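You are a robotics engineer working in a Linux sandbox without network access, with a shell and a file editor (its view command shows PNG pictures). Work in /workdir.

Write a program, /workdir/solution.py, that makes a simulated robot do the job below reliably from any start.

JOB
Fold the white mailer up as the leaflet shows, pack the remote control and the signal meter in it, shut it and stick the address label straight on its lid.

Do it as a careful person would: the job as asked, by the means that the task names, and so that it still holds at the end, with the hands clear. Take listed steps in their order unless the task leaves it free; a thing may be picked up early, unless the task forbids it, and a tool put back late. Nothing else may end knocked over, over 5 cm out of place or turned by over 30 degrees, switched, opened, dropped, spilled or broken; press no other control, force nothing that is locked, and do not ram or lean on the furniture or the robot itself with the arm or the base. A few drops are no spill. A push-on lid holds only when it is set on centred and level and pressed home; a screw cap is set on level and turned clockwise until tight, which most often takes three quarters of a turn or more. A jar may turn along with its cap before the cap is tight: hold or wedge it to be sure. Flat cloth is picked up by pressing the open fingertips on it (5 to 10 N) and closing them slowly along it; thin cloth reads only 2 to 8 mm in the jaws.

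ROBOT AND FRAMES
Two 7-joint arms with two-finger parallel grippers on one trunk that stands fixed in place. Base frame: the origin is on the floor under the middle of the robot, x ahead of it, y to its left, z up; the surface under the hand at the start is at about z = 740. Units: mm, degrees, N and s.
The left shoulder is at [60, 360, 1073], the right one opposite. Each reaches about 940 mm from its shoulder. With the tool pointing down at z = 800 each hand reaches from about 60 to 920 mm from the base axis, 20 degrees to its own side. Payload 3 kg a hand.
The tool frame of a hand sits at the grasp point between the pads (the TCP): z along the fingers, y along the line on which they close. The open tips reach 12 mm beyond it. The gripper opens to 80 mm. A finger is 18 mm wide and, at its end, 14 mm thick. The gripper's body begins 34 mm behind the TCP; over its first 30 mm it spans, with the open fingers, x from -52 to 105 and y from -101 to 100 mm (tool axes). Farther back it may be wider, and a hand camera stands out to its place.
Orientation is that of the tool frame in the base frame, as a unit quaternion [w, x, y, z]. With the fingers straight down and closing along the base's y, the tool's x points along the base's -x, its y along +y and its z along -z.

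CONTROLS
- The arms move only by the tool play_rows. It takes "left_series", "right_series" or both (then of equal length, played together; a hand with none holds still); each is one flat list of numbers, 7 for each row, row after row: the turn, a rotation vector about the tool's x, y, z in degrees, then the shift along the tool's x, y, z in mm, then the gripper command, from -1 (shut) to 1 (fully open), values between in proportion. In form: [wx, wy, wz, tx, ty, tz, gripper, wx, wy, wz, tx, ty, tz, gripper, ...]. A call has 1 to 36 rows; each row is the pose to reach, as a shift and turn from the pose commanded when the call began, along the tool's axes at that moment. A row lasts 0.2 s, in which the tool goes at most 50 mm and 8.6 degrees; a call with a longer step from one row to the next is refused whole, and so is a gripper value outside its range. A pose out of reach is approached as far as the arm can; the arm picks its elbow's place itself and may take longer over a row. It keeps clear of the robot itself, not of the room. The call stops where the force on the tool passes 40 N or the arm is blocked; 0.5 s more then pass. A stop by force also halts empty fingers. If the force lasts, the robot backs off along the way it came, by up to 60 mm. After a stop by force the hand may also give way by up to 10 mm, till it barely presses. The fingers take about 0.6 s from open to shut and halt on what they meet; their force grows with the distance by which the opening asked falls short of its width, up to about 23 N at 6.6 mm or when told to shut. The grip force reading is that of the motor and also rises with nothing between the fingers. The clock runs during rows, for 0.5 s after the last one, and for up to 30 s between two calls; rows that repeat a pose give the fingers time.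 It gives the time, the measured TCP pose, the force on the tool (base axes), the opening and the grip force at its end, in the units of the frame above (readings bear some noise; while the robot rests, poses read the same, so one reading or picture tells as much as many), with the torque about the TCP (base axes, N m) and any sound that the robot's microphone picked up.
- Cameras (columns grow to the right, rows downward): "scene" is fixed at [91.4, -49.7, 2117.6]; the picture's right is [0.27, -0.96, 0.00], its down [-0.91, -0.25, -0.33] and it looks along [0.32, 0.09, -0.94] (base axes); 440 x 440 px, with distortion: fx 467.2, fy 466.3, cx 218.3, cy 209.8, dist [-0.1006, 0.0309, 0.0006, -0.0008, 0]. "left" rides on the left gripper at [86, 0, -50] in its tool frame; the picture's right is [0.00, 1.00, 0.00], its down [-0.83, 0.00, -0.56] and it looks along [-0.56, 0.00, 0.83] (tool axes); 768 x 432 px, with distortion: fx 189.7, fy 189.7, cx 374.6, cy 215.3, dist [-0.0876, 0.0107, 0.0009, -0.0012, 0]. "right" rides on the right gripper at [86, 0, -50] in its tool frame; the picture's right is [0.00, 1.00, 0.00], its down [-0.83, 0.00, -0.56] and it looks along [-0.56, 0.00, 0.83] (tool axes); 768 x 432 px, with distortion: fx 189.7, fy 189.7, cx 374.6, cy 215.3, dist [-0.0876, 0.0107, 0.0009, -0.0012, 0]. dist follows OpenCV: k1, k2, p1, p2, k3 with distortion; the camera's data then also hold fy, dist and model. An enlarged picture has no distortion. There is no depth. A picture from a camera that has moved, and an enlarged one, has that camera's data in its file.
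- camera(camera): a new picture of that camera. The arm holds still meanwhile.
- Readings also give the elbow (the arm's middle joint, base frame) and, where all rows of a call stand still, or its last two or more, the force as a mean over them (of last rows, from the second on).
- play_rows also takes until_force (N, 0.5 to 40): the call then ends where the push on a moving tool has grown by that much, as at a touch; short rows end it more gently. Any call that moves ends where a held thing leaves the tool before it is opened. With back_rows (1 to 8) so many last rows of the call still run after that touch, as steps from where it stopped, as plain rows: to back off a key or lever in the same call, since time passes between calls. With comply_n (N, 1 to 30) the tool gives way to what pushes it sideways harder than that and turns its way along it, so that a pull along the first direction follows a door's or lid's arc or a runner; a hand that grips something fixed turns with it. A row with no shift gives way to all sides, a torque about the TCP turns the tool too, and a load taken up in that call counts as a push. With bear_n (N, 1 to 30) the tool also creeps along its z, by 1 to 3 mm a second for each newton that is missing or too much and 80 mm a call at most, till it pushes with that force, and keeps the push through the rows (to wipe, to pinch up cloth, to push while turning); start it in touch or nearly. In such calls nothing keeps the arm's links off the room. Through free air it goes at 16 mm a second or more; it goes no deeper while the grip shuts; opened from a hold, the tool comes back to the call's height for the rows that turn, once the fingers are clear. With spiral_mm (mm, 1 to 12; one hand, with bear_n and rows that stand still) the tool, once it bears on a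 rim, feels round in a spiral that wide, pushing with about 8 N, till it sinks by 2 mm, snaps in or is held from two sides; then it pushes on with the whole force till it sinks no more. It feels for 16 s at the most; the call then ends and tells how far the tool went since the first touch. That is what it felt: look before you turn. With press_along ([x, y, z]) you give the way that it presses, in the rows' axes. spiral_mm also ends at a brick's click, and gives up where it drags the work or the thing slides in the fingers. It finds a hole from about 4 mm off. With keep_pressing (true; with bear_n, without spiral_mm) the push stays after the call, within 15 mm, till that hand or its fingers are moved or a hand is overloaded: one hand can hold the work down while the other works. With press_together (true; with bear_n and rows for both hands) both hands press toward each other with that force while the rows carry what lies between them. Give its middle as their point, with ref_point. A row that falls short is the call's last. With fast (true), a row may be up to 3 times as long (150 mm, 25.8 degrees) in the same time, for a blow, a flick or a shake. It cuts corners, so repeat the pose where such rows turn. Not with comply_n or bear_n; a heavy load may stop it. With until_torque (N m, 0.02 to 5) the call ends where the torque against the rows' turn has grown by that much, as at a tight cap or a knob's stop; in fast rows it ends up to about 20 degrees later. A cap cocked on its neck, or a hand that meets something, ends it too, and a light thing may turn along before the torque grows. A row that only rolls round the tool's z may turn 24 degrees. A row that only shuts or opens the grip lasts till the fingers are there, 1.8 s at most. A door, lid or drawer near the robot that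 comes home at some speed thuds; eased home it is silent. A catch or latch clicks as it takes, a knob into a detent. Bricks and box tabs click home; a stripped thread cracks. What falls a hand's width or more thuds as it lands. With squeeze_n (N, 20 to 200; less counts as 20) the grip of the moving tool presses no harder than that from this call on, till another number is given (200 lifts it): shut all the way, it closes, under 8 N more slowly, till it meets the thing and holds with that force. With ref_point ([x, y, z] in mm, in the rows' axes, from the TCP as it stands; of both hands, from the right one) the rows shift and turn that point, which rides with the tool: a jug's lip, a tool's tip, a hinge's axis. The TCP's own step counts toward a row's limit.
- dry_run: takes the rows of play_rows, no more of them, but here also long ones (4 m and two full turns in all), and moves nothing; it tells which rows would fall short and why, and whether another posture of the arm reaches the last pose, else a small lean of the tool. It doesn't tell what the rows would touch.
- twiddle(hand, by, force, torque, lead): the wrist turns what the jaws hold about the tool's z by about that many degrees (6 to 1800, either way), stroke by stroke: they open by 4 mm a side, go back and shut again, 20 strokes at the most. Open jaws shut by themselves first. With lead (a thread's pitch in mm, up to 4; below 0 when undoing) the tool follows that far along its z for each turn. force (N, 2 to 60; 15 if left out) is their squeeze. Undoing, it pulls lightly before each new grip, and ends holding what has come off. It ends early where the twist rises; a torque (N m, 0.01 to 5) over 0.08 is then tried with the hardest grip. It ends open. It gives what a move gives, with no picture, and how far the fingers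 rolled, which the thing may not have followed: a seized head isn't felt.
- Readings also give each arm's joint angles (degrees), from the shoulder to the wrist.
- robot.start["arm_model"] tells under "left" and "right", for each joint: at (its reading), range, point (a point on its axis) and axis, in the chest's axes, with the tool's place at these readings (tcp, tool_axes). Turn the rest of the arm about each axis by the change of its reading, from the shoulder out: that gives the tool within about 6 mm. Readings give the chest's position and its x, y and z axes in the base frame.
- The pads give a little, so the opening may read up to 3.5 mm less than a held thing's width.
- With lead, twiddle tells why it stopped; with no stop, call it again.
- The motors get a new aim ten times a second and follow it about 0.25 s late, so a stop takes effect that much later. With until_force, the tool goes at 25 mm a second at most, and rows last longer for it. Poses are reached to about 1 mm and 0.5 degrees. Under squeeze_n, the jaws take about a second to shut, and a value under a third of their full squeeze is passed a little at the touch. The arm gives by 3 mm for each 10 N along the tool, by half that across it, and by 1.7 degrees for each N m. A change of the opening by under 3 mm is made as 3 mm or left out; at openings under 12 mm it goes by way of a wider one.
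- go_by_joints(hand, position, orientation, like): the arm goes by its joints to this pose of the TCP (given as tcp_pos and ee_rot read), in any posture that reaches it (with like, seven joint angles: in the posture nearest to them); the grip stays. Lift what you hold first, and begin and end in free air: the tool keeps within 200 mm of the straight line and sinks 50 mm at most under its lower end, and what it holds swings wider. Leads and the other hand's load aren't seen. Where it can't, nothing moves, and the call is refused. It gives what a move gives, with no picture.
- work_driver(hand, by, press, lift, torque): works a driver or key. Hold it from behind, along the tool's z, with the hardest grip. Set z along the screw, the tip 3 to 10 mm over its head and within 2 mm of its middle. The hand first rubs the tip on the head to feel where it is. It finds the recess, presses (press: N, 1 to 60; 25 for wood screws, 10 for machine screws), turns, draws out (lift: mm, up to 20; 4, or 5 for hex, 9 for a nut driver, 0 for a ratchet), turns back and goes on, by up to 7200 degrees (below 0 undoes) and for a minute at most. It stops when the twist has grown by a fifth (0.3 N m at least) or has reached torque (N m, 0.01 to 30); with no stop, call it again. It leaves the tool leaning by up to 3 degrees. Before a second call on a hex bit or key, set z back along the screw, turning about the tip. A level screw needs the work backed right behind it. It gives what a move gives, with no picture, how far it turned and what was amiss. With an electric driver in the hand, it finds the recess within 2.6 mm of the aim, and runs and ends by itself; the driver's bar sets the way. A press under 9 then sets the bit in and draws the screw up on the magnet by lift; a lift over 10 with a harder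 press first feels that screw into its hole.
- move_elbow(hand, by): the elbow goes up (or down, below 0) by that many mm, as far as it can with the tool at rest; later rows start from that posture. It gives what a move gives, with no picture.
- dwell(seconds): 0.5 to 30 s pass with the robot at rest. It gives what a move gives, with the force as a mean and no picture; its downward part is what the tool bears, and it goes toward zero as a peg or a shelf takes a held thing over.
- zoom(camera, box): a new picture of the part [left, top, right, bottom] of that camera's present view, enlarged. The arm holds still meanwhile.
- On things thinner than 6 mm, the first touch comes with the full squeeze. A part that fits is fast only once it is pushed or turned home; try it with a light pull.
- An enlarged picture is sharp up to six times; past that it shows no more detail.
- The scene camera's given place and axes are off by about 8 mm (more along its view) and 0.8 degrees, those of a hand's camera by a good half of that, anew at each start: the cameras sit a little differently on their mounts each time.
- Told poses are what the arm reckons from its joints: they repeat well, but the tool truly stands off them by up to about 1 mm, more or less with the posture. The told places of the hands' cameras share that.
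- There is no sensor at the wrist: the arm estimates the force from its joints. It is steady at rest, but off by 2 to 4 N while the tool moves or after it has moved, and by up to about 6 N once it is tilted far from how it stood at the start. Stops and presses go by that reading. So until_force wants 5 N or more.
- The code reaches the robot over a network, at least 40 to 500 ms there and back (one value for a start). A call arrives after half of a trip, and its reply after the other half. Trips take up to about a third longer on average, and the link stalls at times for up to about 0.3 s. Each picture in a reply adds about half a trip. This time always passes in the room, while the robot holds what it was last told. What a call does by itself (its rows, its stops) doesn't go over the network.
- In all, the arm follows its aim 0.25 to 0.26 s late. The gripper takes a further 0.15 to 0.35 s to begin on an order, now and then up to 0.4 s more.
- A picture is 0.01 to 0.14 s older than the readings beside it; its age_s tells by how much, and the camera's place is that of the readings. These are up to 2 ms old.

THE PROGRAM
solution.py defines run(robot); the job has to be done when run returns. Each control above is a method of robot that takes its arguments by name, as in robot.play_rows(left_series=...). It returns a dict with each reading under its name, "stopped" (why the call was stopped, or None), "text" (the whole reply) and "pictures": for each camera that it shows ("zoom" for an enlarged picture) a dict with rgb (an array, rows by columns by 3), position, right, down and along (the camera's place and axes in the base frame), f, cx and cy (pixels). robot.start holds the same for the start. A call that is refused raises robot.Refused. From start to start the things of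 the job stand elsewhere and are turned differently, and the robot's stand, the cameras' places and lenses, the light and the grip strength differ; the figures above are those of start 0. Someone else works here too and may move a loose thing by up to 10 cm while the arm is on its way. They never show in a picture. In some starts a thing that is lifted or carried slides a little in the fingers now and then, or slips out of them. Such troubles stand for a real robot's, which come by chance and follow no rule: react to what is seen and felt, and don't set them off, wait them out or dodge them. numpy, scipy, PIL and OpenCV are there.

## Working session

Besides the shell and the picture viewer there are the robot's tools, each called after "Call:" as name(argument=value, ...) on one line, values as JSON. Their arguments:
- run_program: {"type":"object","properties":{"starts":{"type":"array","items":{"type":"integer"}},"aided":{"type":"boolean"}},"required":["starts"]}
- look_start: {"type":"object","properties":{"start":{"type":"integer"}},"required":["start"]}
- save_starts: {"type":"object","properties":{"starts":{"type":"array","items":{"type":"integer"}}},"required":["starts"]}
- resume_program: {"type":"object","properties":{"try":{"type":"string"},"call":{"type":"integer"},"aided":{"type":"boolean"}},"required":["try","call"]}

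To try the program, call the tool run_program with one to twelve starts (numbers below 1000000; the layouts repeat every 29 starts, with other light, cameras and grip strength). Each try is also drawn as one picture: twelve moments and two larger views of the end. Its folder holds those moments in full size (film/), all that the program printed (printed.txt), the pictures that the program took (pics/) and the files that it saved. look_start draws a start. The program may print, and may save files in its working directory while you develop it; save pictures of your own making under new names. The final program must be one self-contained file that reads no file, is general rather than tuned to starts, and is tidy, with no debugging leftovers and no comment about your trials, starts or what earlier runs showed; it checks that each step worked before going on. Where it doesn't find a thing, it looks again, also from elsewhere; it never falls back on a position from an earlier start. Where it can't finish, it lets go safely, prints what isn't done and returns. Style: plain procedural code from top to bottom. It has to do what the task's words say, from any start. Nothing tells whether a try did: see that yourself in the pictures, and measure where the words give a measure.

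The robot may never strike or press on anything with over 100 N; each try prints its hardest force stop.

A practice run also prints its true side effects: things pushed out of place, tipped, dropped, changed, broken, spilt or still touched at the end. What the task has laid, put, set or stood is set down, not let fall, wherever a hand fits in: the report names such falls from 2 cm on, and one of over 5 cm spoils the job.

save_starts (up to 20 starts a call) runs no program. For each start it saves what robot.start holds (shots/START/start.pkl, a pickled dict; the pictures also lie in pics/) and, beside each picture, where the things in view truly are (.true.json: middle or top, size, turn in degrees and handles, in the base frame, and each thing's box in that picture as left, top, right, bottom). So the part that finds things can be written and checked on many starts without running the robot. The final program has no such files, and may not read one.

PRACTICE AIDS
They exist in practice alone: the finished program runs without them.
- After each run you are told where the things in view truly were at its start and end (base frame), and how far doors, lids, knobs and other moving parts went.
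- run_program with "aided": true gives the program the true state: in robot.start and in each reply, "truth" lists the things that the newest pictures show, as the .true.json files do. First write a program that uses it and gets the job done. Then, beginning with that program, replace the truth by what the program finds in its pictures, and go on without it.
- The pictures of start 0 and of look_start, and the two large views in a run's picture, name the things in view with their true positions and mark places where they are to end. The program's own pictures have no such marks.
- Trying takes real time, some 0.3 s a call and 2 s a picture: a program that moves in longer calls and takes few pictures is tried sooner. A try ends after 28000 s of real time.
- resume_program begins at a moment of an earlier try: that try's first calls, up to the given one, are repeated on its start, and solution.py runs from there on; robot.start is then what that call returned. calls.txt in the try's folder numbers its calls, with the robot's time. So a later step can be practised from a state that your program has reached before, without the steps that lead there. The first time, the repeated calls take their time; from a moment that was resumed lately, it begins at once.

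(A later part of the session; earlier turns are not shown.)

Call:
run_program(starts=[17,1,2,6], aided=true)

```text
start 17: the program ran to its end; ended at 976 s after 496 calls; force stops 0; side effects: none; picture: runs/083_start17/film.png
truly, at the start (base frame, mm): white mailer middle [493.0, 10.0, 741.0], turned -48.0 degrees; remote control middle [548.0, 282.0, 748.0], turned 178.0 degrees; white mailer inside top [495.0, 12.0, 743.0], turned -48.0 degrees; signal meter middle [491.0, 427.0, 748.0], turned 17.0 degrees; address label middle [665.0, -408.0, 815.0], turned -82.0 degrees; white mailer left lid wing middle [540.0, 196.0, 741.0], turned to 0.0 degrees (shut 90.0, open 0.0); white mailer tuck flap middle [667.0, 169.0, 741.0], turned to -0.0 degrees (shut 90.0, open 0.0); white mailer right front ear middle [511.0, -129.0, 741.0], turned to -0.0 degrees (shut 90.0, open 0.0); white mailer lid middle [611.0, 118.0, 741.0], turned to -0.0 degrees (shut 90.0, open 0.0); white mailer right inner wall middle [620.0, -131.0, 741.0], turned to -0.0 degrees (shut 90.0, open 0.0); white mailer right wall top middle [599.0, -108.0, 741.0], turned to -0.0 degrees (shut 90.0, open 0.0); white mailer right outer wall middle [577.0, -83.0, 741.0], turned to -0.0 degrees (shut 90.0, open 0.0); white mailer left back ear middle [474.0, 148.0, 741.0], turned to 0.0 degrees (shut 90.0, open 0.0); white mailer back wall middle [553.0, 64.0, 741.0], turned to -0.0 degrees (shut 90.0, open 0.0); white mailer front wall middle [433.0, -45.0, 741.0], turned to 0.0 degrees (shut 90.0, open 0.0); white mailer right back ear middle [629.0, -22.0, 741.0], turned to 0.0 degrees (shut 90.0, open 0.0)
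truly, at the end (base frame, mm): white mailer inside top [463.0, 18.0, 743.0], turned -1.0 degrees; signal meter middle [467.0, 14.0, 767.0], turned 178.0 degrees; address label middle [665.0, -408.0, 815.0], turned -82.0 degrees; white mailer lid middle [463.0, 14.0, 798.0], turned to 91.5 degrees (shut 90.0, open 0.0); white mailer back wall middle [464.0, 65.0, 771.0], turned to 91.1 degrees (shut 90.0, open 0.0); white mailer front wall middle [462.0, -38.0, 771.0], turned to 89.3 degrees (shut 90.0, open 0.0); white mailer right wall top middle [556.0, 12.0, 801.0], turned to 86.9 degrees (shut 90.0, open 0.0); white mailer tuck flap middle [463.0, -35.0, 770.0], turned to 88.1 degrees (shut 90.0, open 0.0); white mailer right front ear middle [555.0, -17.0, 770.0], turned to 89.4 degrees (shut 90.0, open 0.0); white mailer right lid wing middle [548.0, 14.0, 777.0], turned to 89.9 degrees (shut 90.0, open 0.0); white mailer right inner wall middle [552.0, 12.0, 772.0], turned to 92.4 degrees (shut 90.0, open 0.0); white mailer left wall top middle [371.0, 16.0, 800.0], turned to 90.6 degrees (shut 90.0, open 0.0); white mailer right outer wall middle [559.0, 12.0, 771.0], turned to 89.5 degrees (shut 90.0, open 0.0); white mailer left front ear middle [370.0, -14.0, 770.0], turned to 89.4 degrees (shut 90.0, open 0.0); white mailer left lid wing middle [379.0, 17.0, 777.0], turned to 90.1 degrees (shut 90.0, open 0.0); white mailer left inner wall middle [375.0, 16.0, 772.0], turned to 88.7 degrees (shut 90.0, open 0.0)
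truly, parts that move: white mailer left lid wing turns from 90 (shut) to 0 (open) degrees: 0 at the start, 0 to 152.6 on the way, 90.1 at the end; white mailer tuck flap turns from 90 (shut) to 0 (open) degrees: -0 at the start, -0 to 112.2 on the way, 88.1 at the end; white mailer right front ear turns from 90 (shut) to 0 (open) degrees: -0 at the start, -35.6 to 144.2 on the way, 89.4 at the end; white mailer lid turns from 90 (shut) to 0 (open) degrees: -0 at the start, -140 to 91.5 on the way, 91.5 at the end; white mailer right inner wall turns from 90 (shut) to 0 (open) degrees: -0 at the start, -0 to 111.3 on the way, 92.4 at the end; white mailer right wall top turns from 90 (shut) to 0 (open) degrees: -0 at the start, -0.4 to 87.7 on the way, 86.9 at the end; white mailer right outer wall turns from 90 (shut) to 0 (open) degrees: -0 at the start, -0.7 to 90.5 on the way, 89.5 at the end; white mailer left back ear turns from 90 (shut) to 0 (open) degrees: 0 at the start, -46.6 to 147.8 on the way, 89.5 at the end
Trouble: shutting the lid failed
Not done: shutting it, labelling it
step 13 calls 496 t 976.1

start 1: the program ran to its end; ended at 872 s after 468 calls; force stops 1, the hardest at 40 N; side effects: mailer back is still touched; mailer front is still touched; picture: runs/083_start1/film.png
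truly, at the start (base frame, mm): white mailer middle [376.0, -50.0, 741.0], turned -88.0 degrees; remote control middle [443.0, 286.0, 748.0], turned -112.0 degrees; white mailer inside top [380.0, -50.0, 743.0], turned -88.0 degrees; signal meter middle [667.0, 296.0, 748.0], turned -174.0 degrees; address label middle [560.0, -399.0, 815.0], turned -82.0 degrees; label feeder middle [601.0, -393.0, 777.0], turned -82.0 degrees; white mailer right lid wing middle [540.0, -151.0, 741.0], turned to 0.0 degrees (shut 90.0, open 0.0); white mailer right back ear middle [459.0, -162.0, 741.0], turned to 0.0 degrees (shut 90.0, open 0.0); leaflet middle [790.0, -65.0, 873.0], turned -85.0 degrees; white mailer right inner wall middle [381.0, -240.0, 741.0], turned to -0.0 degrees (shut 90.0, open 0.0); white mailer right wall top middle [380.0, -208.0, 741.0], turned to -0.0 degrees (shut 90.0, open 0.0); white mailer left lid wing middle [534.0, 61.0, 741.0], turned to 0.0 degrees (shut 90.0, open 0.0); white mailer right outer wall middle [380.0, -175.0, 741.0], turned to -0.0 degrees (shut 90.0, open 0.0); white mailer tuck flap middle [612.0, -43.0, 741.0], turned to -0.0 degrees (shut 90.0, open 0.0); white mailer lid middle [537.0, -45.0, 741.0], turned to -0.0 degrees (shut 90.0, open 0.0); white mailer left back ear middle [453.0, 67.0, 741.0], turned to 0.0 degrees (shut 90.0, open 0.0)
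truly, at the end (base frame, mm): white mailer middle [407.0, -41.0, 960.0], turned -1.0 degrees; remote control middle [415.0, -37.0, 967.0], turned -1.0 degrees; white mailer inside top [407.0, -37.0, 961.0], turned -1.0 degrees; signal meter middle [454.0, -25.0, 973.0], turned -1.0 degrees; address label middle [560.0, -399.0, 815.0], turned -82.0 degrees; white mailer back wall middle [414.0, 17.0, 984.0], turned to 81.3 degrees (shut 90.0, open 0.0); white mailer front wall middle [414.0, -95.0, 992.0], turned to 81.3 degrees (shut 90.0, open 0.0); white mailer left inner wall middle [329.0, -38.0, 1013.0], turned to 100.9 degrees (shut 90.0, open 0.0); white mailer right inner wall middle [501.0, -40.0, 968.0], turned to 101.0 degrees (shut 90.0, open 0.0); white mailer left wall top middle [332.0, -36.0, 1041.0], turned to 78.2 degrees (shut 90.0, open 0.0); white mailer right wall top middle [512.0, -38.0, 994.0], turned to 78.1 degrees (shut 90.0, open 0.0); white mailer left outer wall middle [321.0, -38.0, 1013.0], turned to 89.5 degrees (shut 90.0, open 0.0); white mailer right outer wall middle [507.0, -40.0, 964.0], turned to 89.5 degrees (shut 90.0, open 0.0); white mailer right back ear middle [504.0, -6.0, 964.0], turned to 89.7 degrees (shut 90.0, open 0.0); white mailer left front ear middle [325.0, -71.0, 1016.0], turned to 89.6 degrees (shut 90.0, open 0.0); white mailer right front ear middle [504.0, -73.0, 969.0], turned to 89.6 degrees (shut 90.0, open 0.0)
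truly, parts that move: white mailer right lid wing turns from 90 (shut) to 0 (open) degrees: 0 at the start, 0 to 152.4 on the way, 89.7 at the end; white mailer right back ear turns from 90 (shut) to 0 (open) degrees: 0 at the start, -53.6 to 147.7 on the way, 89.7 at the end; white mailer right inner wall turns from 90 (shut) to 0 (open) degrees: -0 at the start, -0 to 111.6 on the way, 101 at the end; white mailer right wall top turns from 90 (shut) to 0 (open) degrees: -0 at the start, -0.4 to 90.9 on the way, 78.1 at the end; white mailer left lid wing turns from 90 (shut) to 0 (open) degrees: 0 at the start, 0 to 151.6 on the way, 89 at the end; white mailer right outer wall turns from 90 (shut) to 0 (open) degrees: -0 at the start, -0 to 90.5 on the way, 89.5 at the end; white mailer tuck flap turns from 90 (shut) to 0 (open) degrees: -0 at the start, -0 to 112.6 on the way, 65.4 at the end; white mailer lid turns from 90 (shut) to 0 (open) degrees: -0 at the start, -140 to -0 on the way, -76.7 at the end
Trouble: a move was stopped: stopped in row 1 (left hand): the force on the tool passed its limit at 40 N (the readings are from after the stop); the commanded pose is now the measured one
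Trouble: the mailer was not found
Not done: packing it, shutting it, labelling it
step 10 calls 468 t 871.8

start 2: the program ran to its end; ended at 1051 s after 513 calls; force stops 1, the hardest at 41 N; side effects: none; picture: runs/083_start2/film.png
truly, at the start (base frame, mm): white mailer middle [526.0, 139.0, 741.0], turned -89.0 degrees; remote control middle [548.0, 489.0, 748.0], turned 56.0 degrees; white mailer inside top [530.0, 139.0, 743.0], turned -89.0 degrees; signal meter middle [679.0, 460.0, 748.0], turned 163.0 degrees; address label middle [754.0, -183.0, 815.0], turned -80.0 degrees; white mailer left inner wall middle [522.0, 329.0, 741.0], turned to -0.0 degrees (shut 90.0, open 0.0); white mailer left front ear middle [444.0, 252.0, 741.0], turned to -0.0 degrees (shut 90.0, open 0.0); white mailer left wall top middle [522.0, 297.0, 741.0], turned to -0.0 degrees (shut 90.0, open 0.0); white mailer left outer wall middle [523.0, 264.0, 741.0], turned to -0.0 degrees (shut 90.0, open 0.0); white mailer right front ear middle [450.0, 22.0, 741.0], turned to -0.0 degrees (shut 90.0, open 0.0); white mailer right wall top middle [530.0, -19.0, 741.0], turned to -0.0 degrees (shut 90.0, open 0.0); white mailer right inner wall middle [531.0, -51.0, 741.0], turned to -0.0 degrees (shut 90.0, open 0.0); white mailer right outer wall middle [530.0, 14.0, 741.0], turned to -0.0 degrees (shut 90.0, open 0.0); white mailer left back ear middle [603.0, 256.0, 741.0], turned to 0.0 degrees (shut 90.0, open 0.0); white mailer front wall middle [446.0, 137.0, 741.0], turned to 0.0 degrees (shut 90.0, open 0.0); white mailer right back ear middle [609.0, 26.0, 741.0], turned to 0.0 degrees (shut 90.0, open 0.0)
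truly, at the end (base frame, mm): signal meter middle [514.0, 16.0, 767.0], turned 179.0 degrees; address label middle [530.0, 11.0, 800.0], turned -1.0 degrees; white mailer lid middle [511.0, 14.0, 798.0], turned to 91.5 degrees (shut 90.0, open 0.0); white mailer back wall middle [512.0, 64.0, 771.0], turned to 91.1 degrees (shut 90.0, open 0.0); white mailer front wall middle [510.0, -38.0, 771.0], turned to 89.3 degrees (shut 90.0, open 0.0); white mailer right wall top middle [604.0, 12.0, 801.0], turned to 82.8 degrees (shut 90.0, open 0.0); white mailer tuck flap middle [510.0, -35.0, 770.0], turned to 88.1 degrees (shut 90.0, open 0.0); white mailer right lid wing middle [596.0, 13.0, 777.0], turned to 90.2 degrees (shut 90.0, open 0.0); white mailer left wall top middle [418.0, 15.0, 801.0], turned to 88.9 degrees (shut 90.0, open 0.0); white mailer right inner wall middle [600.0, 12.0, 773.0], turned to 96.4 degrees (shut 90.0, open 0.0); white mailer right outer wall middle [607.0, 12.0, 771.0], turned to 89.6 degrees (shut 90.0, open 0.0); white mailer left lid wing middle [427.0, 16.0, 777.0], turned to 90.0 degrees (shut 90.0, open 0.0); white mailer left front ear middle [418.0, -14.0, 770.0], turned to 89.4 degrees (shut 90.0, open 0.0); white mailer left inner wall middle [422.0, 15.0, 772.0], turned to 90.4 degrees (shut 90.0, open 0.0); white mailer left outer wall middle [415.0, 15.0, 771.0], turned to 89.5 degrees (shut 90.0, open 0.0); label feeder middle [794.0, -176.0, 777.0], turned -80.0 degrees
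truly, parts that move: white mailer left inner wall turns from 90 (shut) to 0 (open) degrees: -0 at the start, -0 to 111 on the way, 90.4 at the end; white mailer left front ear turns from 90 (shut) to 0 (open) degrees: -0 at the start, -30.1 to 144.2 on the way, 89.4 at the end; white mailer left wall top turns from 90 (shut) to 0 (open) degrees: -0 at the start, -0.4 to 90.4 on the way, 88.9 at the end; white mailer left outer wall turns from 90 (shut) to 0 (open) degrees: -0 at the start, -0 to 90.5 on the way, 89.5 at the end; white mailer right front ear turns from 90 (shut) to 0 (open) degrees: -0 at the start, -30.1 to 143.8 on the way, 89.4 at the end; white mailer right wall top turns from 90 (shut) to 0 (open) degrees: -0 at the start, -0.4 to 84.2 on the way, 82.8 at the end; white mailer right inner wall turns from 90 (shut) to 0 (open) degrees: -0 at the start, -0 to 114.9 on the way, 96.4 at the end; white mailer right outer wall turns from 90 (shut) to 0 (open) degrees: -0 at the start, -0.3 to 90.5 on the way, 89.6 at the end
Trouble: a move was stopped: stopped in row 11 (left hand): the force on the tool passed its limit at 41 N (the readings are from after the stop); the commanded pose is now the measured one
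The mailer is folded, packed, shut and labelled.
step 15 calls 513 t 1050.2

start 6: the program ran to its end; ended at 818 s after 411 calls; force stops 1, the hardest at 40 N; side effects: none; picture: runs/083_start6/film.png
truly, at the start (base frame, mm): white mailer middle [563.0, 106.0, 741.0], turned 57.0 degrees; remote control middle [354.0, 369.0, 748.0], turned 37.0 degrees; white mailer inside top [560.0, 108.0, 743.0], turned 57.0 degrees; signal meter middle [561.0, 431.0, 748.0], turned -84.0 degrees; address label middle [608.0, -239.0, 815.0], turned -93.0 degrees; white mailer right lid wing middle [486.0, 282.0, 741.0], turned to 0.0 degrees (shut 90.0, open 0.0); white mailer left inner wall middle [460.0, -54.0, 741.0], turned to 0.0 degrees (shut 90.0, open 0.0); white mailer left wall top middle [477.0, -27.0, 741.0], turned to 0.0 degrees (shut 90.0, open 0.0); white mailer left outer wall middle [495.0, 0.0, 741.0], turned to 0.0 degrees (shut 90.0, open 0.0); white mailer left back ear middle [434.0, 52.0, 741.0], turned to 0.0 degrees (shut 90.0, open 0.0); white mailer right back ear middle [559.0, 245.0, 741.0], turned to 0.0 degrees (shut 90.0, open 0.0); white mailer left lid wing middle [371.0, 104.0, 741.0], turned to 0.0 degrees (shut 90.0, open 0.0); white mailer left front ear middle [568.0, -34.0, 741.0], turned to -0.0 degrees (shut 90.0, open 0.0); white mailer tuck flap middle [365.0, 234.0, 741.0], turned to -0.0 degrees (shut 90.0, open 0.0); white mailer lid middle [429.0, 193.0, 741.0], turned to -0.0 degrees (shut 90.0, open 0.0); white mailer right inner wall middle [667.0, 265.0, 741.0], turned to 0.0 degrees (shut 90.0, open 0.0)
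truly, at the end (base frame, mm): white mailer middle [439.0, 81.0, 741.0], turned -91.0 degrees; remote control middle [354.0, 369.0, 748.0], turned 37.0 degrees; white mailer inside top [443.0, 80.0, 743.0], turned -91.0 degrees; signal meter middle [561.0, 431.0, 748.0], turned -84.0 degrees; address label middle [608.0, -239.0, 815.0], turned -93.0 degrees; white mailer right lid wing middle [562.0, -6.0, 811.0], turned to 89.6 degrees (shut 90.0, open 0.0); white mailer left lid wing middle [564.0, 163.0, 811.0], turned to 89.4 degrees (shut 90.0, open 0.0); white mailer tuck flap middle [623.0, 77.0, 805.0], turned to 65.8 degrees (shut 90.0, open 0.0); white mailer lid middle [560.0, 79.0, 790.0], turned to -78.1 degrees (shut 90.0, open 0.0); white mailer right back ear middle [477.0, -17.0, 775.0], turned to 79.4 degrees (shut 90.0, open 0.0); white mailer right inner wall middle [437.0, -56.0, 795.0], turned to 77.9 degrees (shut 90.0, open 0.0); white mailer left back ear middle [480.0, 173.0, 776.0], turned to 87.9 degrees (shut 90.0, open 0.0); white mailer back wall middle [500.0, 80.0, 769.0], turned to 70.2 degrees (shut 90.0, open 0.0); white mailer right wall top middle [436.0, -71.0, 770.0], turned to 23.6 degrees (shut 90.0, open 0.0); white mailer right front ear middle [408.0, -13.0, 770.0], turned to 85.8 degrees (shut 90.0, open 0.0); white mailer right outer wall middle [437.0, -42.0, 754.0], turned to 25.4 degrees (shut 90.0, open 0.0)
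truly, parts that move: white mailer right lid wing turns from 90 (shut) to 0 (open) degrees: 0 at the start, 0 to 152.6 on the way, 89.6 at the end; white mailer left inner wall turns from 90 (shut) to 0 (open) degrees: 0 at the start, 0 to 0.5 on the way, 0.2 at the end; white mailer left wall top turns from 90 (shut) to 0 (open) degrees: 0 at the start, -0.4 to 0.2 on the way, -0.1 at the end; white mailer left outer wall turns from 90 (shut) to 0 (open) degrees: 0 at the start, -0.9 to 0.9 on the way, 0.4 at the end; white mailer left back ear turns from 90 (shut) to 0 (open) degrees: 0 at the start, -32.9 to 147.7 on the way, 87.9 at the end; white mailer right back ear turns from 90 (shut) to 0 (open) degrees: 0 at the start, -32.9 to 147.9 on the way, 79.4 at the end; white mailer left lid wing turns from 90 (shut) to 0 (open) degrees: 0 at the start, 0 to 151.3 on the way, 89.4 at the end; white mailer left front ear turns from 90 (shut) to 0 (open) degrees: -0 at the start, -37.2 to 144.5 on the way, 85.9 at the end
Trouble: the right hand fell short of its aim
Trouble: the right hand fell short of its aim
Trouble: the right hand fell short of its aim
Trouble: the side wall did not roll over the ears
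Trouble: a move was stopped: stopped in row 5 (right hand): the force on the tool passed its limit at 40 N (the readings are from after the stop); the commanded pose is now the measured one
Trouble: the side wall did not roll over the ears
Trouble: rolling a side wall failed
Not done: folding the mailer, packing it, shutting it, labelling it
step 7 calls 411 t 817.9
```

```bash
cd /workdir; for d in runs/083*; do echo $d; grep "###\|TROUB\|REFUS\|STOP" $d/log.txt | cut -c1-170 | grep -B1 -v "####" | grep -v "^--"; done
```

```text
runs/083_start1
[182 309s] #### step 4 raising the back wall
[197 335s] play set_down:1338 | l [-374.   130.9    6. ] F[ 0.6 -0.1  1.6] w39.4  STOP row 12 (left hand): changed by as much as was asked; the co remote@[-374.3  131.8  
[425 802s] #### step 10 packing the meter
[441 834s] play pack:1393 | l [ 0.1  0.5 28.6] F[-1.9 -0.9  5.2] w55.0  STOP row 1 (left hand): passed its limit at 40 N  meter@[ 0.   1.2 27. ]-0
[441 834s] TROUBLE a move was stopped: stopped in row 1 (left hand): the force on the tool passed its limit at 40 N (the readings are from after the stop); the commanded 
[468 872s] TROUBLE the mailer was not found  run:1761 fill_box:1732 achieve:1932 achieve:1707 wrapped:1883 look:742
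runs/083_start17
[373 704s] #### step 10 packing the meter
[389 733s] play pack:1389 | l [ 0.5 -0.1 28. ] F[-0.4 -0.8  2.8] w49.5  STOP row 16 (left hand): changed by as much as was asked; the co meter@[ 2.6  0.1 31. ]-180t4
[442 837s] #### step 13 shutting the lid
[496 976s] TROUBLE shutting the lid failed  run:1761 shut_box:1743 achieve:1932 achieve:1710
runs/083_start2
[18 24s] #### step 1 raising the front wall
[47 74s] play sweep_over:1119 | r [  15.9 -114.    36. ] F[-0.7 -3.  -1. ] w16.5  STOP row 11 (left hand): passed its limit at 41 N  front=21 back=6 box@[-1.6 12.5  7. ]1
[47 74s] TROUBLE a move was stopped: stopped in row 11 (left hand): the force on the tool passed its limit at 41 N (the readings are from after the stop); the commanded p
[362 737s] #### step 10 packing the meter
[377 768s] play pack:1389 | l [ 0.2  0.  29.1] F[-0.9 -1.7  1.3] w49.6  STOP row 16 (left hand): changed by as much as was asked; the co meter@[ 2.4 -1.  32. ]179t4
[481 1000s] #### step 15 sticking the label on
[487 1012s] play press_label:1664 | r [22.3 31.7 61.9] F[-0.4  2.3  0.8] w0.0  STOP row 5 (right hand): changed by as much as was asked; the co 
[489 1015s] play press_label:1664 | r [21.8 32.5 62. ] F[-1.2  0.3  2.6] w30.0  STOP row 5 (right hand): changed by as much as was asked; the co 
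[491 1018s] play press_label:1664 | r [22.  15.5 61.4] F[-0.9  2.4  1.6] w0.0  STOP row 5 (right hand): changed by as much as was asked; the co 
[493 1021s] play press_label:1664 | r [22.4 16.6 61.5] F[0.3 2.2 0.3] w30.0  STOP row 5 (right hand): changed by as much as was asked; the co 
[495 1025s] play press_label:1664 | r [22.4 -0.2 60.8] F[-1.   1.1  0.4] w0.0  STOP row 6 (right hand): changed by as much as was asked; the co 
[497 1028s] play press_label:1664 | r [21.5 -0.2 60.8] F[-1.3  1.3  0.9] w30.0  STOP row 6 (right hand): changed by as much as was asked; the co 
[499 1031s] play press_label:1664 | r [ 21.8 -16.   59.8] F[-0.6  2.5 -1.2] w0.0  STOP row 5 (right hand): changed by as much as was asked; the co 
[501 1034s] play press_label:1664 | r [ 22.  -15.9  59.8] F[ 1.   1.4 -1.4] w30.0  STOP row 6 (right hand): changed by as much as was asked; the co 
[503 1038s] play press_label:1664 | r [ 22.1 -31.8  59.1] F[-0.5  0.3  0.2] w0.0  STOP row 6 (right hand): changed by as much as was asked; the co 
[505 1042s] play press_label:1664 | r [ 21.8 -32.3  59. ] F[-0.4  0.5  0.1] w30.0  STOP row 6 (right hand): changed by as much as was asked; the co 
runs/083_start6
[201 366s] #### step 4 raising the back wall
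[230 425s] TROUBLE the right hand fell short of its aim  achieve:1704 raise_back_wall:1185 edge_on:188 move:162
[254 472s] TROUBLE the right hand fell short of its aim  achieve:1704 raise_back_wall:1185 edge_on:188 move:162
[330 653s] #### step 7 rolling a side wall
[356 706s] TROUBLE the side wall did not roll over the ears  achieve:1704 <lambda>:1726 roll_side:1253 seat_tab:1269
[375 741s] play feel_table:200 | r [237.4 -30.3   0.4] F[-2.7 -1.2  1.9] w7.3  STOP row 5 (right hand): passed its limit at 40 N  
[375 741s] TROUBLE a move was stopped: stopped in row 5 (right hand): the force on the tool passed its limit at 40 N (the readings are from after the stop); the commanded
[401 800s] TROUBLE the side wall did not roll over the ears  achieve:1704 <lambda>:1726 roll_side:1253 seat_tab:1269
[411 818s] TROUBLE rolling a side wall failed  run:1761 fold_box:1726 achieve:1932 achieve:1710
```

View /workdir/runs/083_start2/film.png

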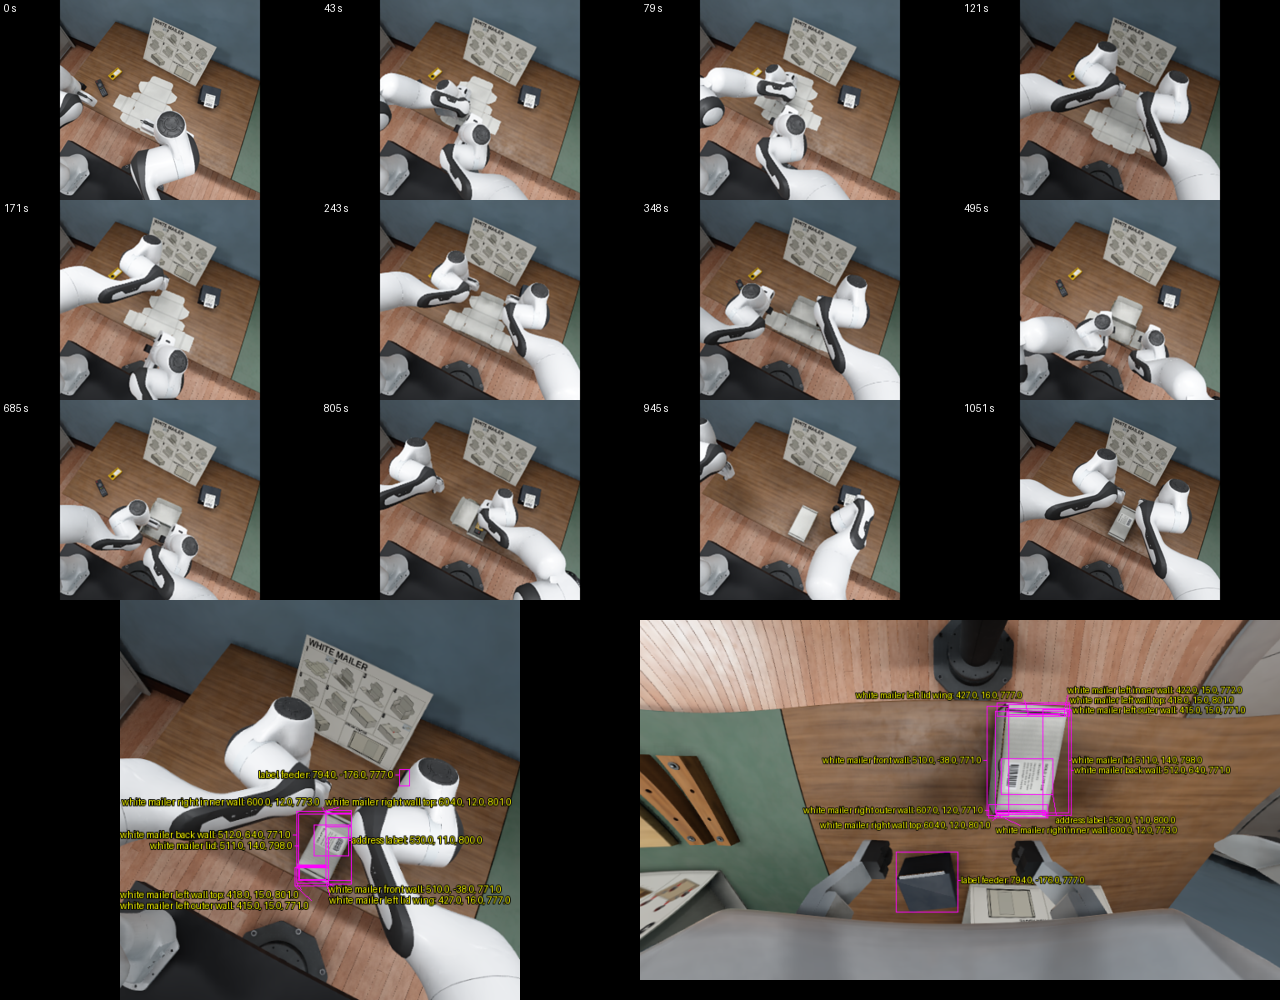

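```bash
cd /workdir; cp solution.py /tmp/sol083.py; dev/L 083_start2 "step 9" "step 15" 170
```

```text
[337] #### step 9 packing the remote
[342] == relocate cpu 0.7 remote moved 9.3 [548.3 488 55.3] remote err uv[-0.7 -0.9] yaw -0.7 (age 0)
[343] pick_up:1310 | l [-461.9 99.4 75.6] F[0.1 -2.5 1] w80.0 
[345] == relocate cpu 0.8 remote moved 2.2 [549.6 487.2 56.1] remote err uv[-0.6 -2.3] yaw 0.1 (age 0)
[346] pick_up:1319 | l [-461.4 100 31.8] F[-0.2 -0.1 1.5] w62.0 
[347] pick_up:1320 | l [-460.8 100.6 6.3] F[-0.5 0 1.3] w62.0 
[348] pick_up:1322 | l [-460.9 100.5 6.3] F[-0.2 0.7 1] w39.5 remote@[-461.9 100.5 8]145
[349] carry:1330 | l [-461.4 100 40.2] F[0.2 0.5 -1] w39.5 remote@[-461.9 99.5 41]145
[350] carry:1330 | l [-460.8 99.6 135.2] F[-0.9 -1.8 -1.1] w39.5 remote@[-461.9 99.5 137]145
[351] carry:1330 | l [0.2 0.2 80.7] F[0.7 -2 0.1] w39.5 remote@[-0.8 -0.7 82]180t4
[352] pack:1389 | l [0.4 0.1 18.9] F[-0.1 -1.1 1] w39.5 remote@[-0.8 -0.7 20]180t4
[353] pack:1393 | l [0.4 0.1 19.4] F[0.1 -1.5 1.2] w47.5 box@[0.2 -2.7 1]1 remote@[-0.8 -0.7 11]180
[354] pack:1394 | l [-0.7 -0.2 129.7] F[-0.8 0 -0.1] w47.5 
[360] == look cpu 0.4 [455.9 24.4 -88.6] share 0.96 box err uv[-0.4 -0.1] yaw -0.6 (age 0) front=93 back=89 lid=-78/-79 tuck=69/66 lw=92/90 lfe=85 lbe=90/89 lo=90/90 lt=8
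[362] == lies_inside cpu 0.1 True
[362] #### step 10 packing the meter
[367] == relocate cpu 0.7 meter moved 8.6 [677.7 460.5 -16.2] meter err uv[1.4 -0.1] yaw 0.8 (age 0)
[368] pick_up:1310 | l [-430.1 232.7 75.2] F[-0.7 -1.5 1.5] w79.5 
[370] == relocate cpu 0.7 meter moved 2.0 [677.1 460.9 -15] meter err uv[2.1 -0.3] yaw 2.0 (age 0)
[371] pick_up:1319 | l [-430.8 232.6 32.4] F[0.4 -0.7 2.7] w71.5 
[372] pick_up:1320 | l [-430.6 232.1 6] F[-1.5 -0.2 3.4] w71.5 
[373] pick_up:1322 | l [-430.5 232.1 6.1] F[-1.5 0.2 3.4] w49.7 
[374] carry:1330 | l [-430.6 231.7 39.7] F[-0.5 -1.1 -0.1] w49.7 meter@[-429.9 233.8 42]-107
[375] carry:1330 | l [-430.9 231.9 135.3] F[-1 0.2 -2.5] w49.6 meter@[-429.9 233.8 138]-107
[376] carry:1330 | l [-0.3 0.1 80.1] F[-2.2 -0.1 -0.2] w49.6 meter@[1.4 0 83]179t4
[377] pack:1389 | l [0.2 0 29.1] F[-0.9 -1.7 1.3] w49.6 STOP row 16 (left hand): changed by as much as was asked; the co meter@[2.4 -1 32]179t4
[378] pack:1393 | l [0.2 -0 29.1] F[-0.1 -0.1 1.3] w56.6 box@[-0.6 -2.9 1]-0 remote@[-1.6 -0.9 11]180 meter@[2.4 -3 27]180
[379] pack:1394 | l [-0.2 -0.1 139.2] F[-1.4 -2.3 0] w56.6 
[385] == look cpu 0.4 [452.5 24.9 -88.7] share 0.95 box err uv[0.1 -0.5] yaw 0.3 (age 0) front=92 back=89 lid=-79/-79 tuck=69/66 lw=92/90 lfe=86 lbe=90/89 lo=90/90 lt=83/
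[387] == lies_inside cpu 0.1 True
[387] == choose_label_grip cpu 1.6 ('right', (36, 0, -1))
[387] #### step 11 turning the box
[391] drag:1033 | r [30 -53.1 74.8] F[-1.4 -0.1 -2.1] w26.3 
[392] drag:1034 | r [30.3 -53.3 42.8] F[-3.1 2.1 1.4] w26.3 
[393] pinch_card:1023 | r [30.7 -53.3 42.5] F[-2.7 0.9 2.1] w2.9 box@[0.9 -1.6 2]-0
[394] drag:1036 | r [56 85.7 42.1] F[1.1 -1.3 0.7] w2.9 box@[4.2 57.4 2]89 remote@[1.2 56.4 11]-91 meter@[4.2 59.4 27]-92
[395] drag:1038 | r [29.5 -53.3 42.1] F[-1.2 -0.9 0.7] w21.9 
[396] drag:1039 | r [29.6 -53.1 90.3] F[-1 1.2 -1.9] w21.9 
[402] == look cpu 0.4 [509 22.6 -0.3] share 0.93 box err uv[-1 0.6] yaw -0.3 (age 0) front=93/90 back=90 lid=-81/-80 tuck=68/66 lw=94/90 lfe=86 lbe=90 lo=91 lt=83/89 li=9
[407] == look cpu 0.4 [509 22.6 -0.3] share 0.93 box err uv[-1 0.6] yaw -0.3 (age 0) front=93/90 back=91 lid=-81/-80 tuck=68/66 lw=94/90 lfe=86 lbe=90 lo=91 lt=83/89 li=9
[407] #### step 12 swinging the lid up
[411] swing_lid:1428 | l [0 177.3 63.1] F[-1.3 1.5 3] w49.6 | r [-0 -51.6 80] F[-0.8 0.9 -0.6] w60.0 
[412] swing_lid:1429 | r [0.2 -51.2 61.4] F[-1.7 2.8 5.8] w60.0 
[413] bear:211 | r [0.2 -51 61.1] F[-2.9 2.8 19.9] w60.0 
[414] swing_lid:1431 | l [-0.4 42.5 139.7] F[-1.3 3 2.3] w49.6 lid=8
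[415] dwel swing_lid:1432 | l [-0.3 42.6 139.7] F[-1.4 2.7 2.4] w49.6 | r [0.6 -51.1 61.1] F[-3.8 2.6 17.8] w60.0 
[416] lift_off:216 | r [-0.2 -51.6 64.1] F[-0 2.7 -1.2] w60.0 
[417] swing_lid:1434 | r [0.9 -80.5 29.3] F[-0.3 2.6 0] w80.0 back=91
[418] swing_lid:1435 | r [0.3 -59.4 28.9] F[0.4 -1 -0.5] w80.0 
[419] swing_lid:1436 | l [-0.4 1.5 131.5] F[-2.1 3.3 3.5] w49.6 lid=35 box@[1 1.4 2]0
[420] dwel swing_lid:1437 | l [-0.3 1.7 131.6] F[-2 3.1 3.6] w49.6 | r [-0.1 -58.8 29.1] F[0.6 0.4 -0.7] w80.0 
[421] swing_lid:1438 | r [0.1 -124.7 38.1] F[-0.3 1.5 -2.1] w80.0 
[422] swing_lid:1439 | l [0.2 -25.7 110.3] F[-3 2.8 3.2] w49.6 lid=57 box@[2.1 -6.6 1]-1 remote@[1.1 -3.6 11]179 meter@[4.1 -5.6 27]179
[423] dwel swing_lid:1440 | l [0.3 -25.5 110.5] F[-2.9 2.7 3.2] w49.6 | r [0.2 -124.6 38] F[-0.4 1.5 -2.3] w80.0 
[424] swing_lid:1441 | l [-0.8 140.3 189.8] F[-2.3 2.1 0] w49.6 lid=10
[430] == look cpu 0.5 [510.4 15.8 -0.8] share 0.88 box err uv[-0.6 -0.2] yaw 0.2 (age 0) front=93/90 back=91/91 lid=11/10 tuck=66/66 lw=94/90 lfe=86 lbe=90 lo=90 lt=82 li
[430] #### step 13 shutting the lid
[434] tuck_in:1461 | r [-0.3 9.1 221.2] F[0.9 -0.3 0] w80.0 
[435] tuck_in:1462 | r [0.3 -51.4 104.9] F[-1.8 1.6 1.6] w80.0 lid=52 box@[0.6 -1.8 1]-0
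[436] tuck_in:1464 | l [-0.4 75.3 29.8] F[-2.3 2.9 1.3] w79.6 remote@[-0.4 1.2 11]180 meter@[2.6 -0.7 27]180
[437] tuck_in:1465 | l [-0.3 58.2 29.7] F[-0 3 2] w79.6 
[438] tuck_in:1466 | r [0.2 -31.2 83.5] F[0.4 -0.4 0.5] w28.5 lid=66 tuck=114 box@[0.6 0.2 1]-0 remote@[-0.4 4.2 11]-179 meter@[2.6 2.3 27]180
[439] tuck_in:1469 | r [0.5 -44.1 59.3] F[-5.5 -2.8 13.9] w34.2 lid=92 tuck=88 box@[0.6 -1.8 1]-0 remote@[-0.4 2.2 11]-179 meter@[2.6 0.3 27]180
[440] dwel tuck_in:1471 | l [-0.3 58.1 30] F[-1.4 2.3 3] w79.6 | r [0.6 -44 59.3] F[-5.3 -2.8 13.8] w34.2 
[441] tuck_in:1472 | r [0.1 -40 199.8] F[-3.1 1.1 -0.7] w35.1 
[442] tuck_in:1473 | l [-0.6 175.5 123.7] F[-1 0.5 1.5] w79.6 
[448] == look cpu 0.5 [507.6 13.8 -0.9] share 0.92 box err uv[-3.4 -0.3] yaw 0.1 (age 0) front=92/89 back=91/91 lid=89/92 tuck=104/88 lw=94 lfe=85 lbe=90 lo=93 lt=82/89 l
[448] #### step 14 laying the label on the lid
[453] == relocate cpu 1.0 label moved 2.3 [753.3 -182.4 -80.2] label err uv[-0.7 -0.5] yaw -0.2 (age 0)
[453] == choose_label_grip cpu 1.4 ('right', (36, 0, 1))
[454] go_b take_label:1604 | l [-27.3 454.9 317.2] F[-1 0.5 0.2] w79.6 q[-21 -9 8 127 -2 77 -13] 
[455] go_b take_label:1605 | r [190 -203.1 178.7] F[-1.9 5.6 -1.9] w79.6 q[67 36 -50 114 154 12 -36] 
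[456] take_label:1606 | r [195.2 -202.6 101] F[-1 1.3 -1.7] w43.6 
[457] take_label:1607 | r [226.2 -197.2 77.4] F[0.6 1.2 -0.6] w43.6 
[458] take_label:1608 | r [224.8 -196.9 81.5] F[-1.2 2.5 3.9] w0.4 label@[245.4 -193 91]-79t36
[459] take_label:1609 | r [214.6 -198.5 127.7] F[1.1 2.7 -3] w0.4 label@[233.5 -195.2 111]-79t41
[460] take_label:1610 | r [196.2 -202.5 236.8] F[-0.2 2.1 -0.2] w0.4 label@[214.5 -199.5 220]-79t41
[461] go_b take_label:1611 | r [0.2 -119.8 170.4] F[1.1 1.5 -0.9] w0.4 q[26 9 -9 139 83 52 -49] label@[1 -100.8 153]-0t41
[462] go_b label_in_hand:1625 | l [0.1 34.6 268.1] F[-0.2 0.6 -0.1] w79.6 q[35 3 0 123 0 54 -56] 
[463] label_in_hand:1626 | l [0.1 34.6 268.1] F[-0.2 0.5 0] w79.6 
[464] == label_in_hand cpu 0.0 (np.float64(-0.07713665410054185), np.float64(1.0163875426796734), np.float64(68.23496374013098))
[465] lay_label:1643 | l [21.4 83.5 126] F[-1.3 1.9 3] w20.2 
[466] lay_label:1645 | r [20.9 -7.7 178.3] F[0.6 0.6 1.5] w0.4 label@[22.2 11.5 161]-0t42
[467] lay_label:1646 | r [21 -8 108.1] F[1.3 2.8 0.9] w0.4 label@[22.2 11.5 91]-0t42
[468] lay_label:1647 | r [20.9 -26 73.5] F[1.7 1.7 -0.7] w0.4 label@[22.4 -0.5 72]-0t9
[469] lay_label:1648 | l [21.2 23.9 80.5] F[-0.3 1.5 3.1] w20.2 
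[470] lay_label:1649 | l [23.1 23.6 68.8] F[-1.8 0.5 15.7] w20.2 
[471] lay_label:1650 | r [20.9 -22.7 77.7] F[1.6 1 -2.1] w11.7 
[472] lay_label:1651 | r [20.7 -71.5 78] F[1.1 2.4 0.2] w11.7 label@[22.5 -3.5 62]-0t4
[473] lay_label:1652 | r [20.4 -120.6 170.3] F[1.2 2.4 -0.4] w11.7 
[474] lay_label:1653 | l [22.2 25.2 80.5] F[-2.3 2.3 1.8] w20.2 label@[22.5 -3.5 60]-0t3
[480] == look cpu 0.4 [506.4 12.7 -1.1] share 0.91 box err uv[-3.6 -0.4] yaw -0.1 (age 0) front=92/89 back=91/91 lid=88/92 tuck=104/88 lw=94 lfe=87 lbe=88 lo=94 lt=82/89 
[481] #### step 15 sticking the label on
```

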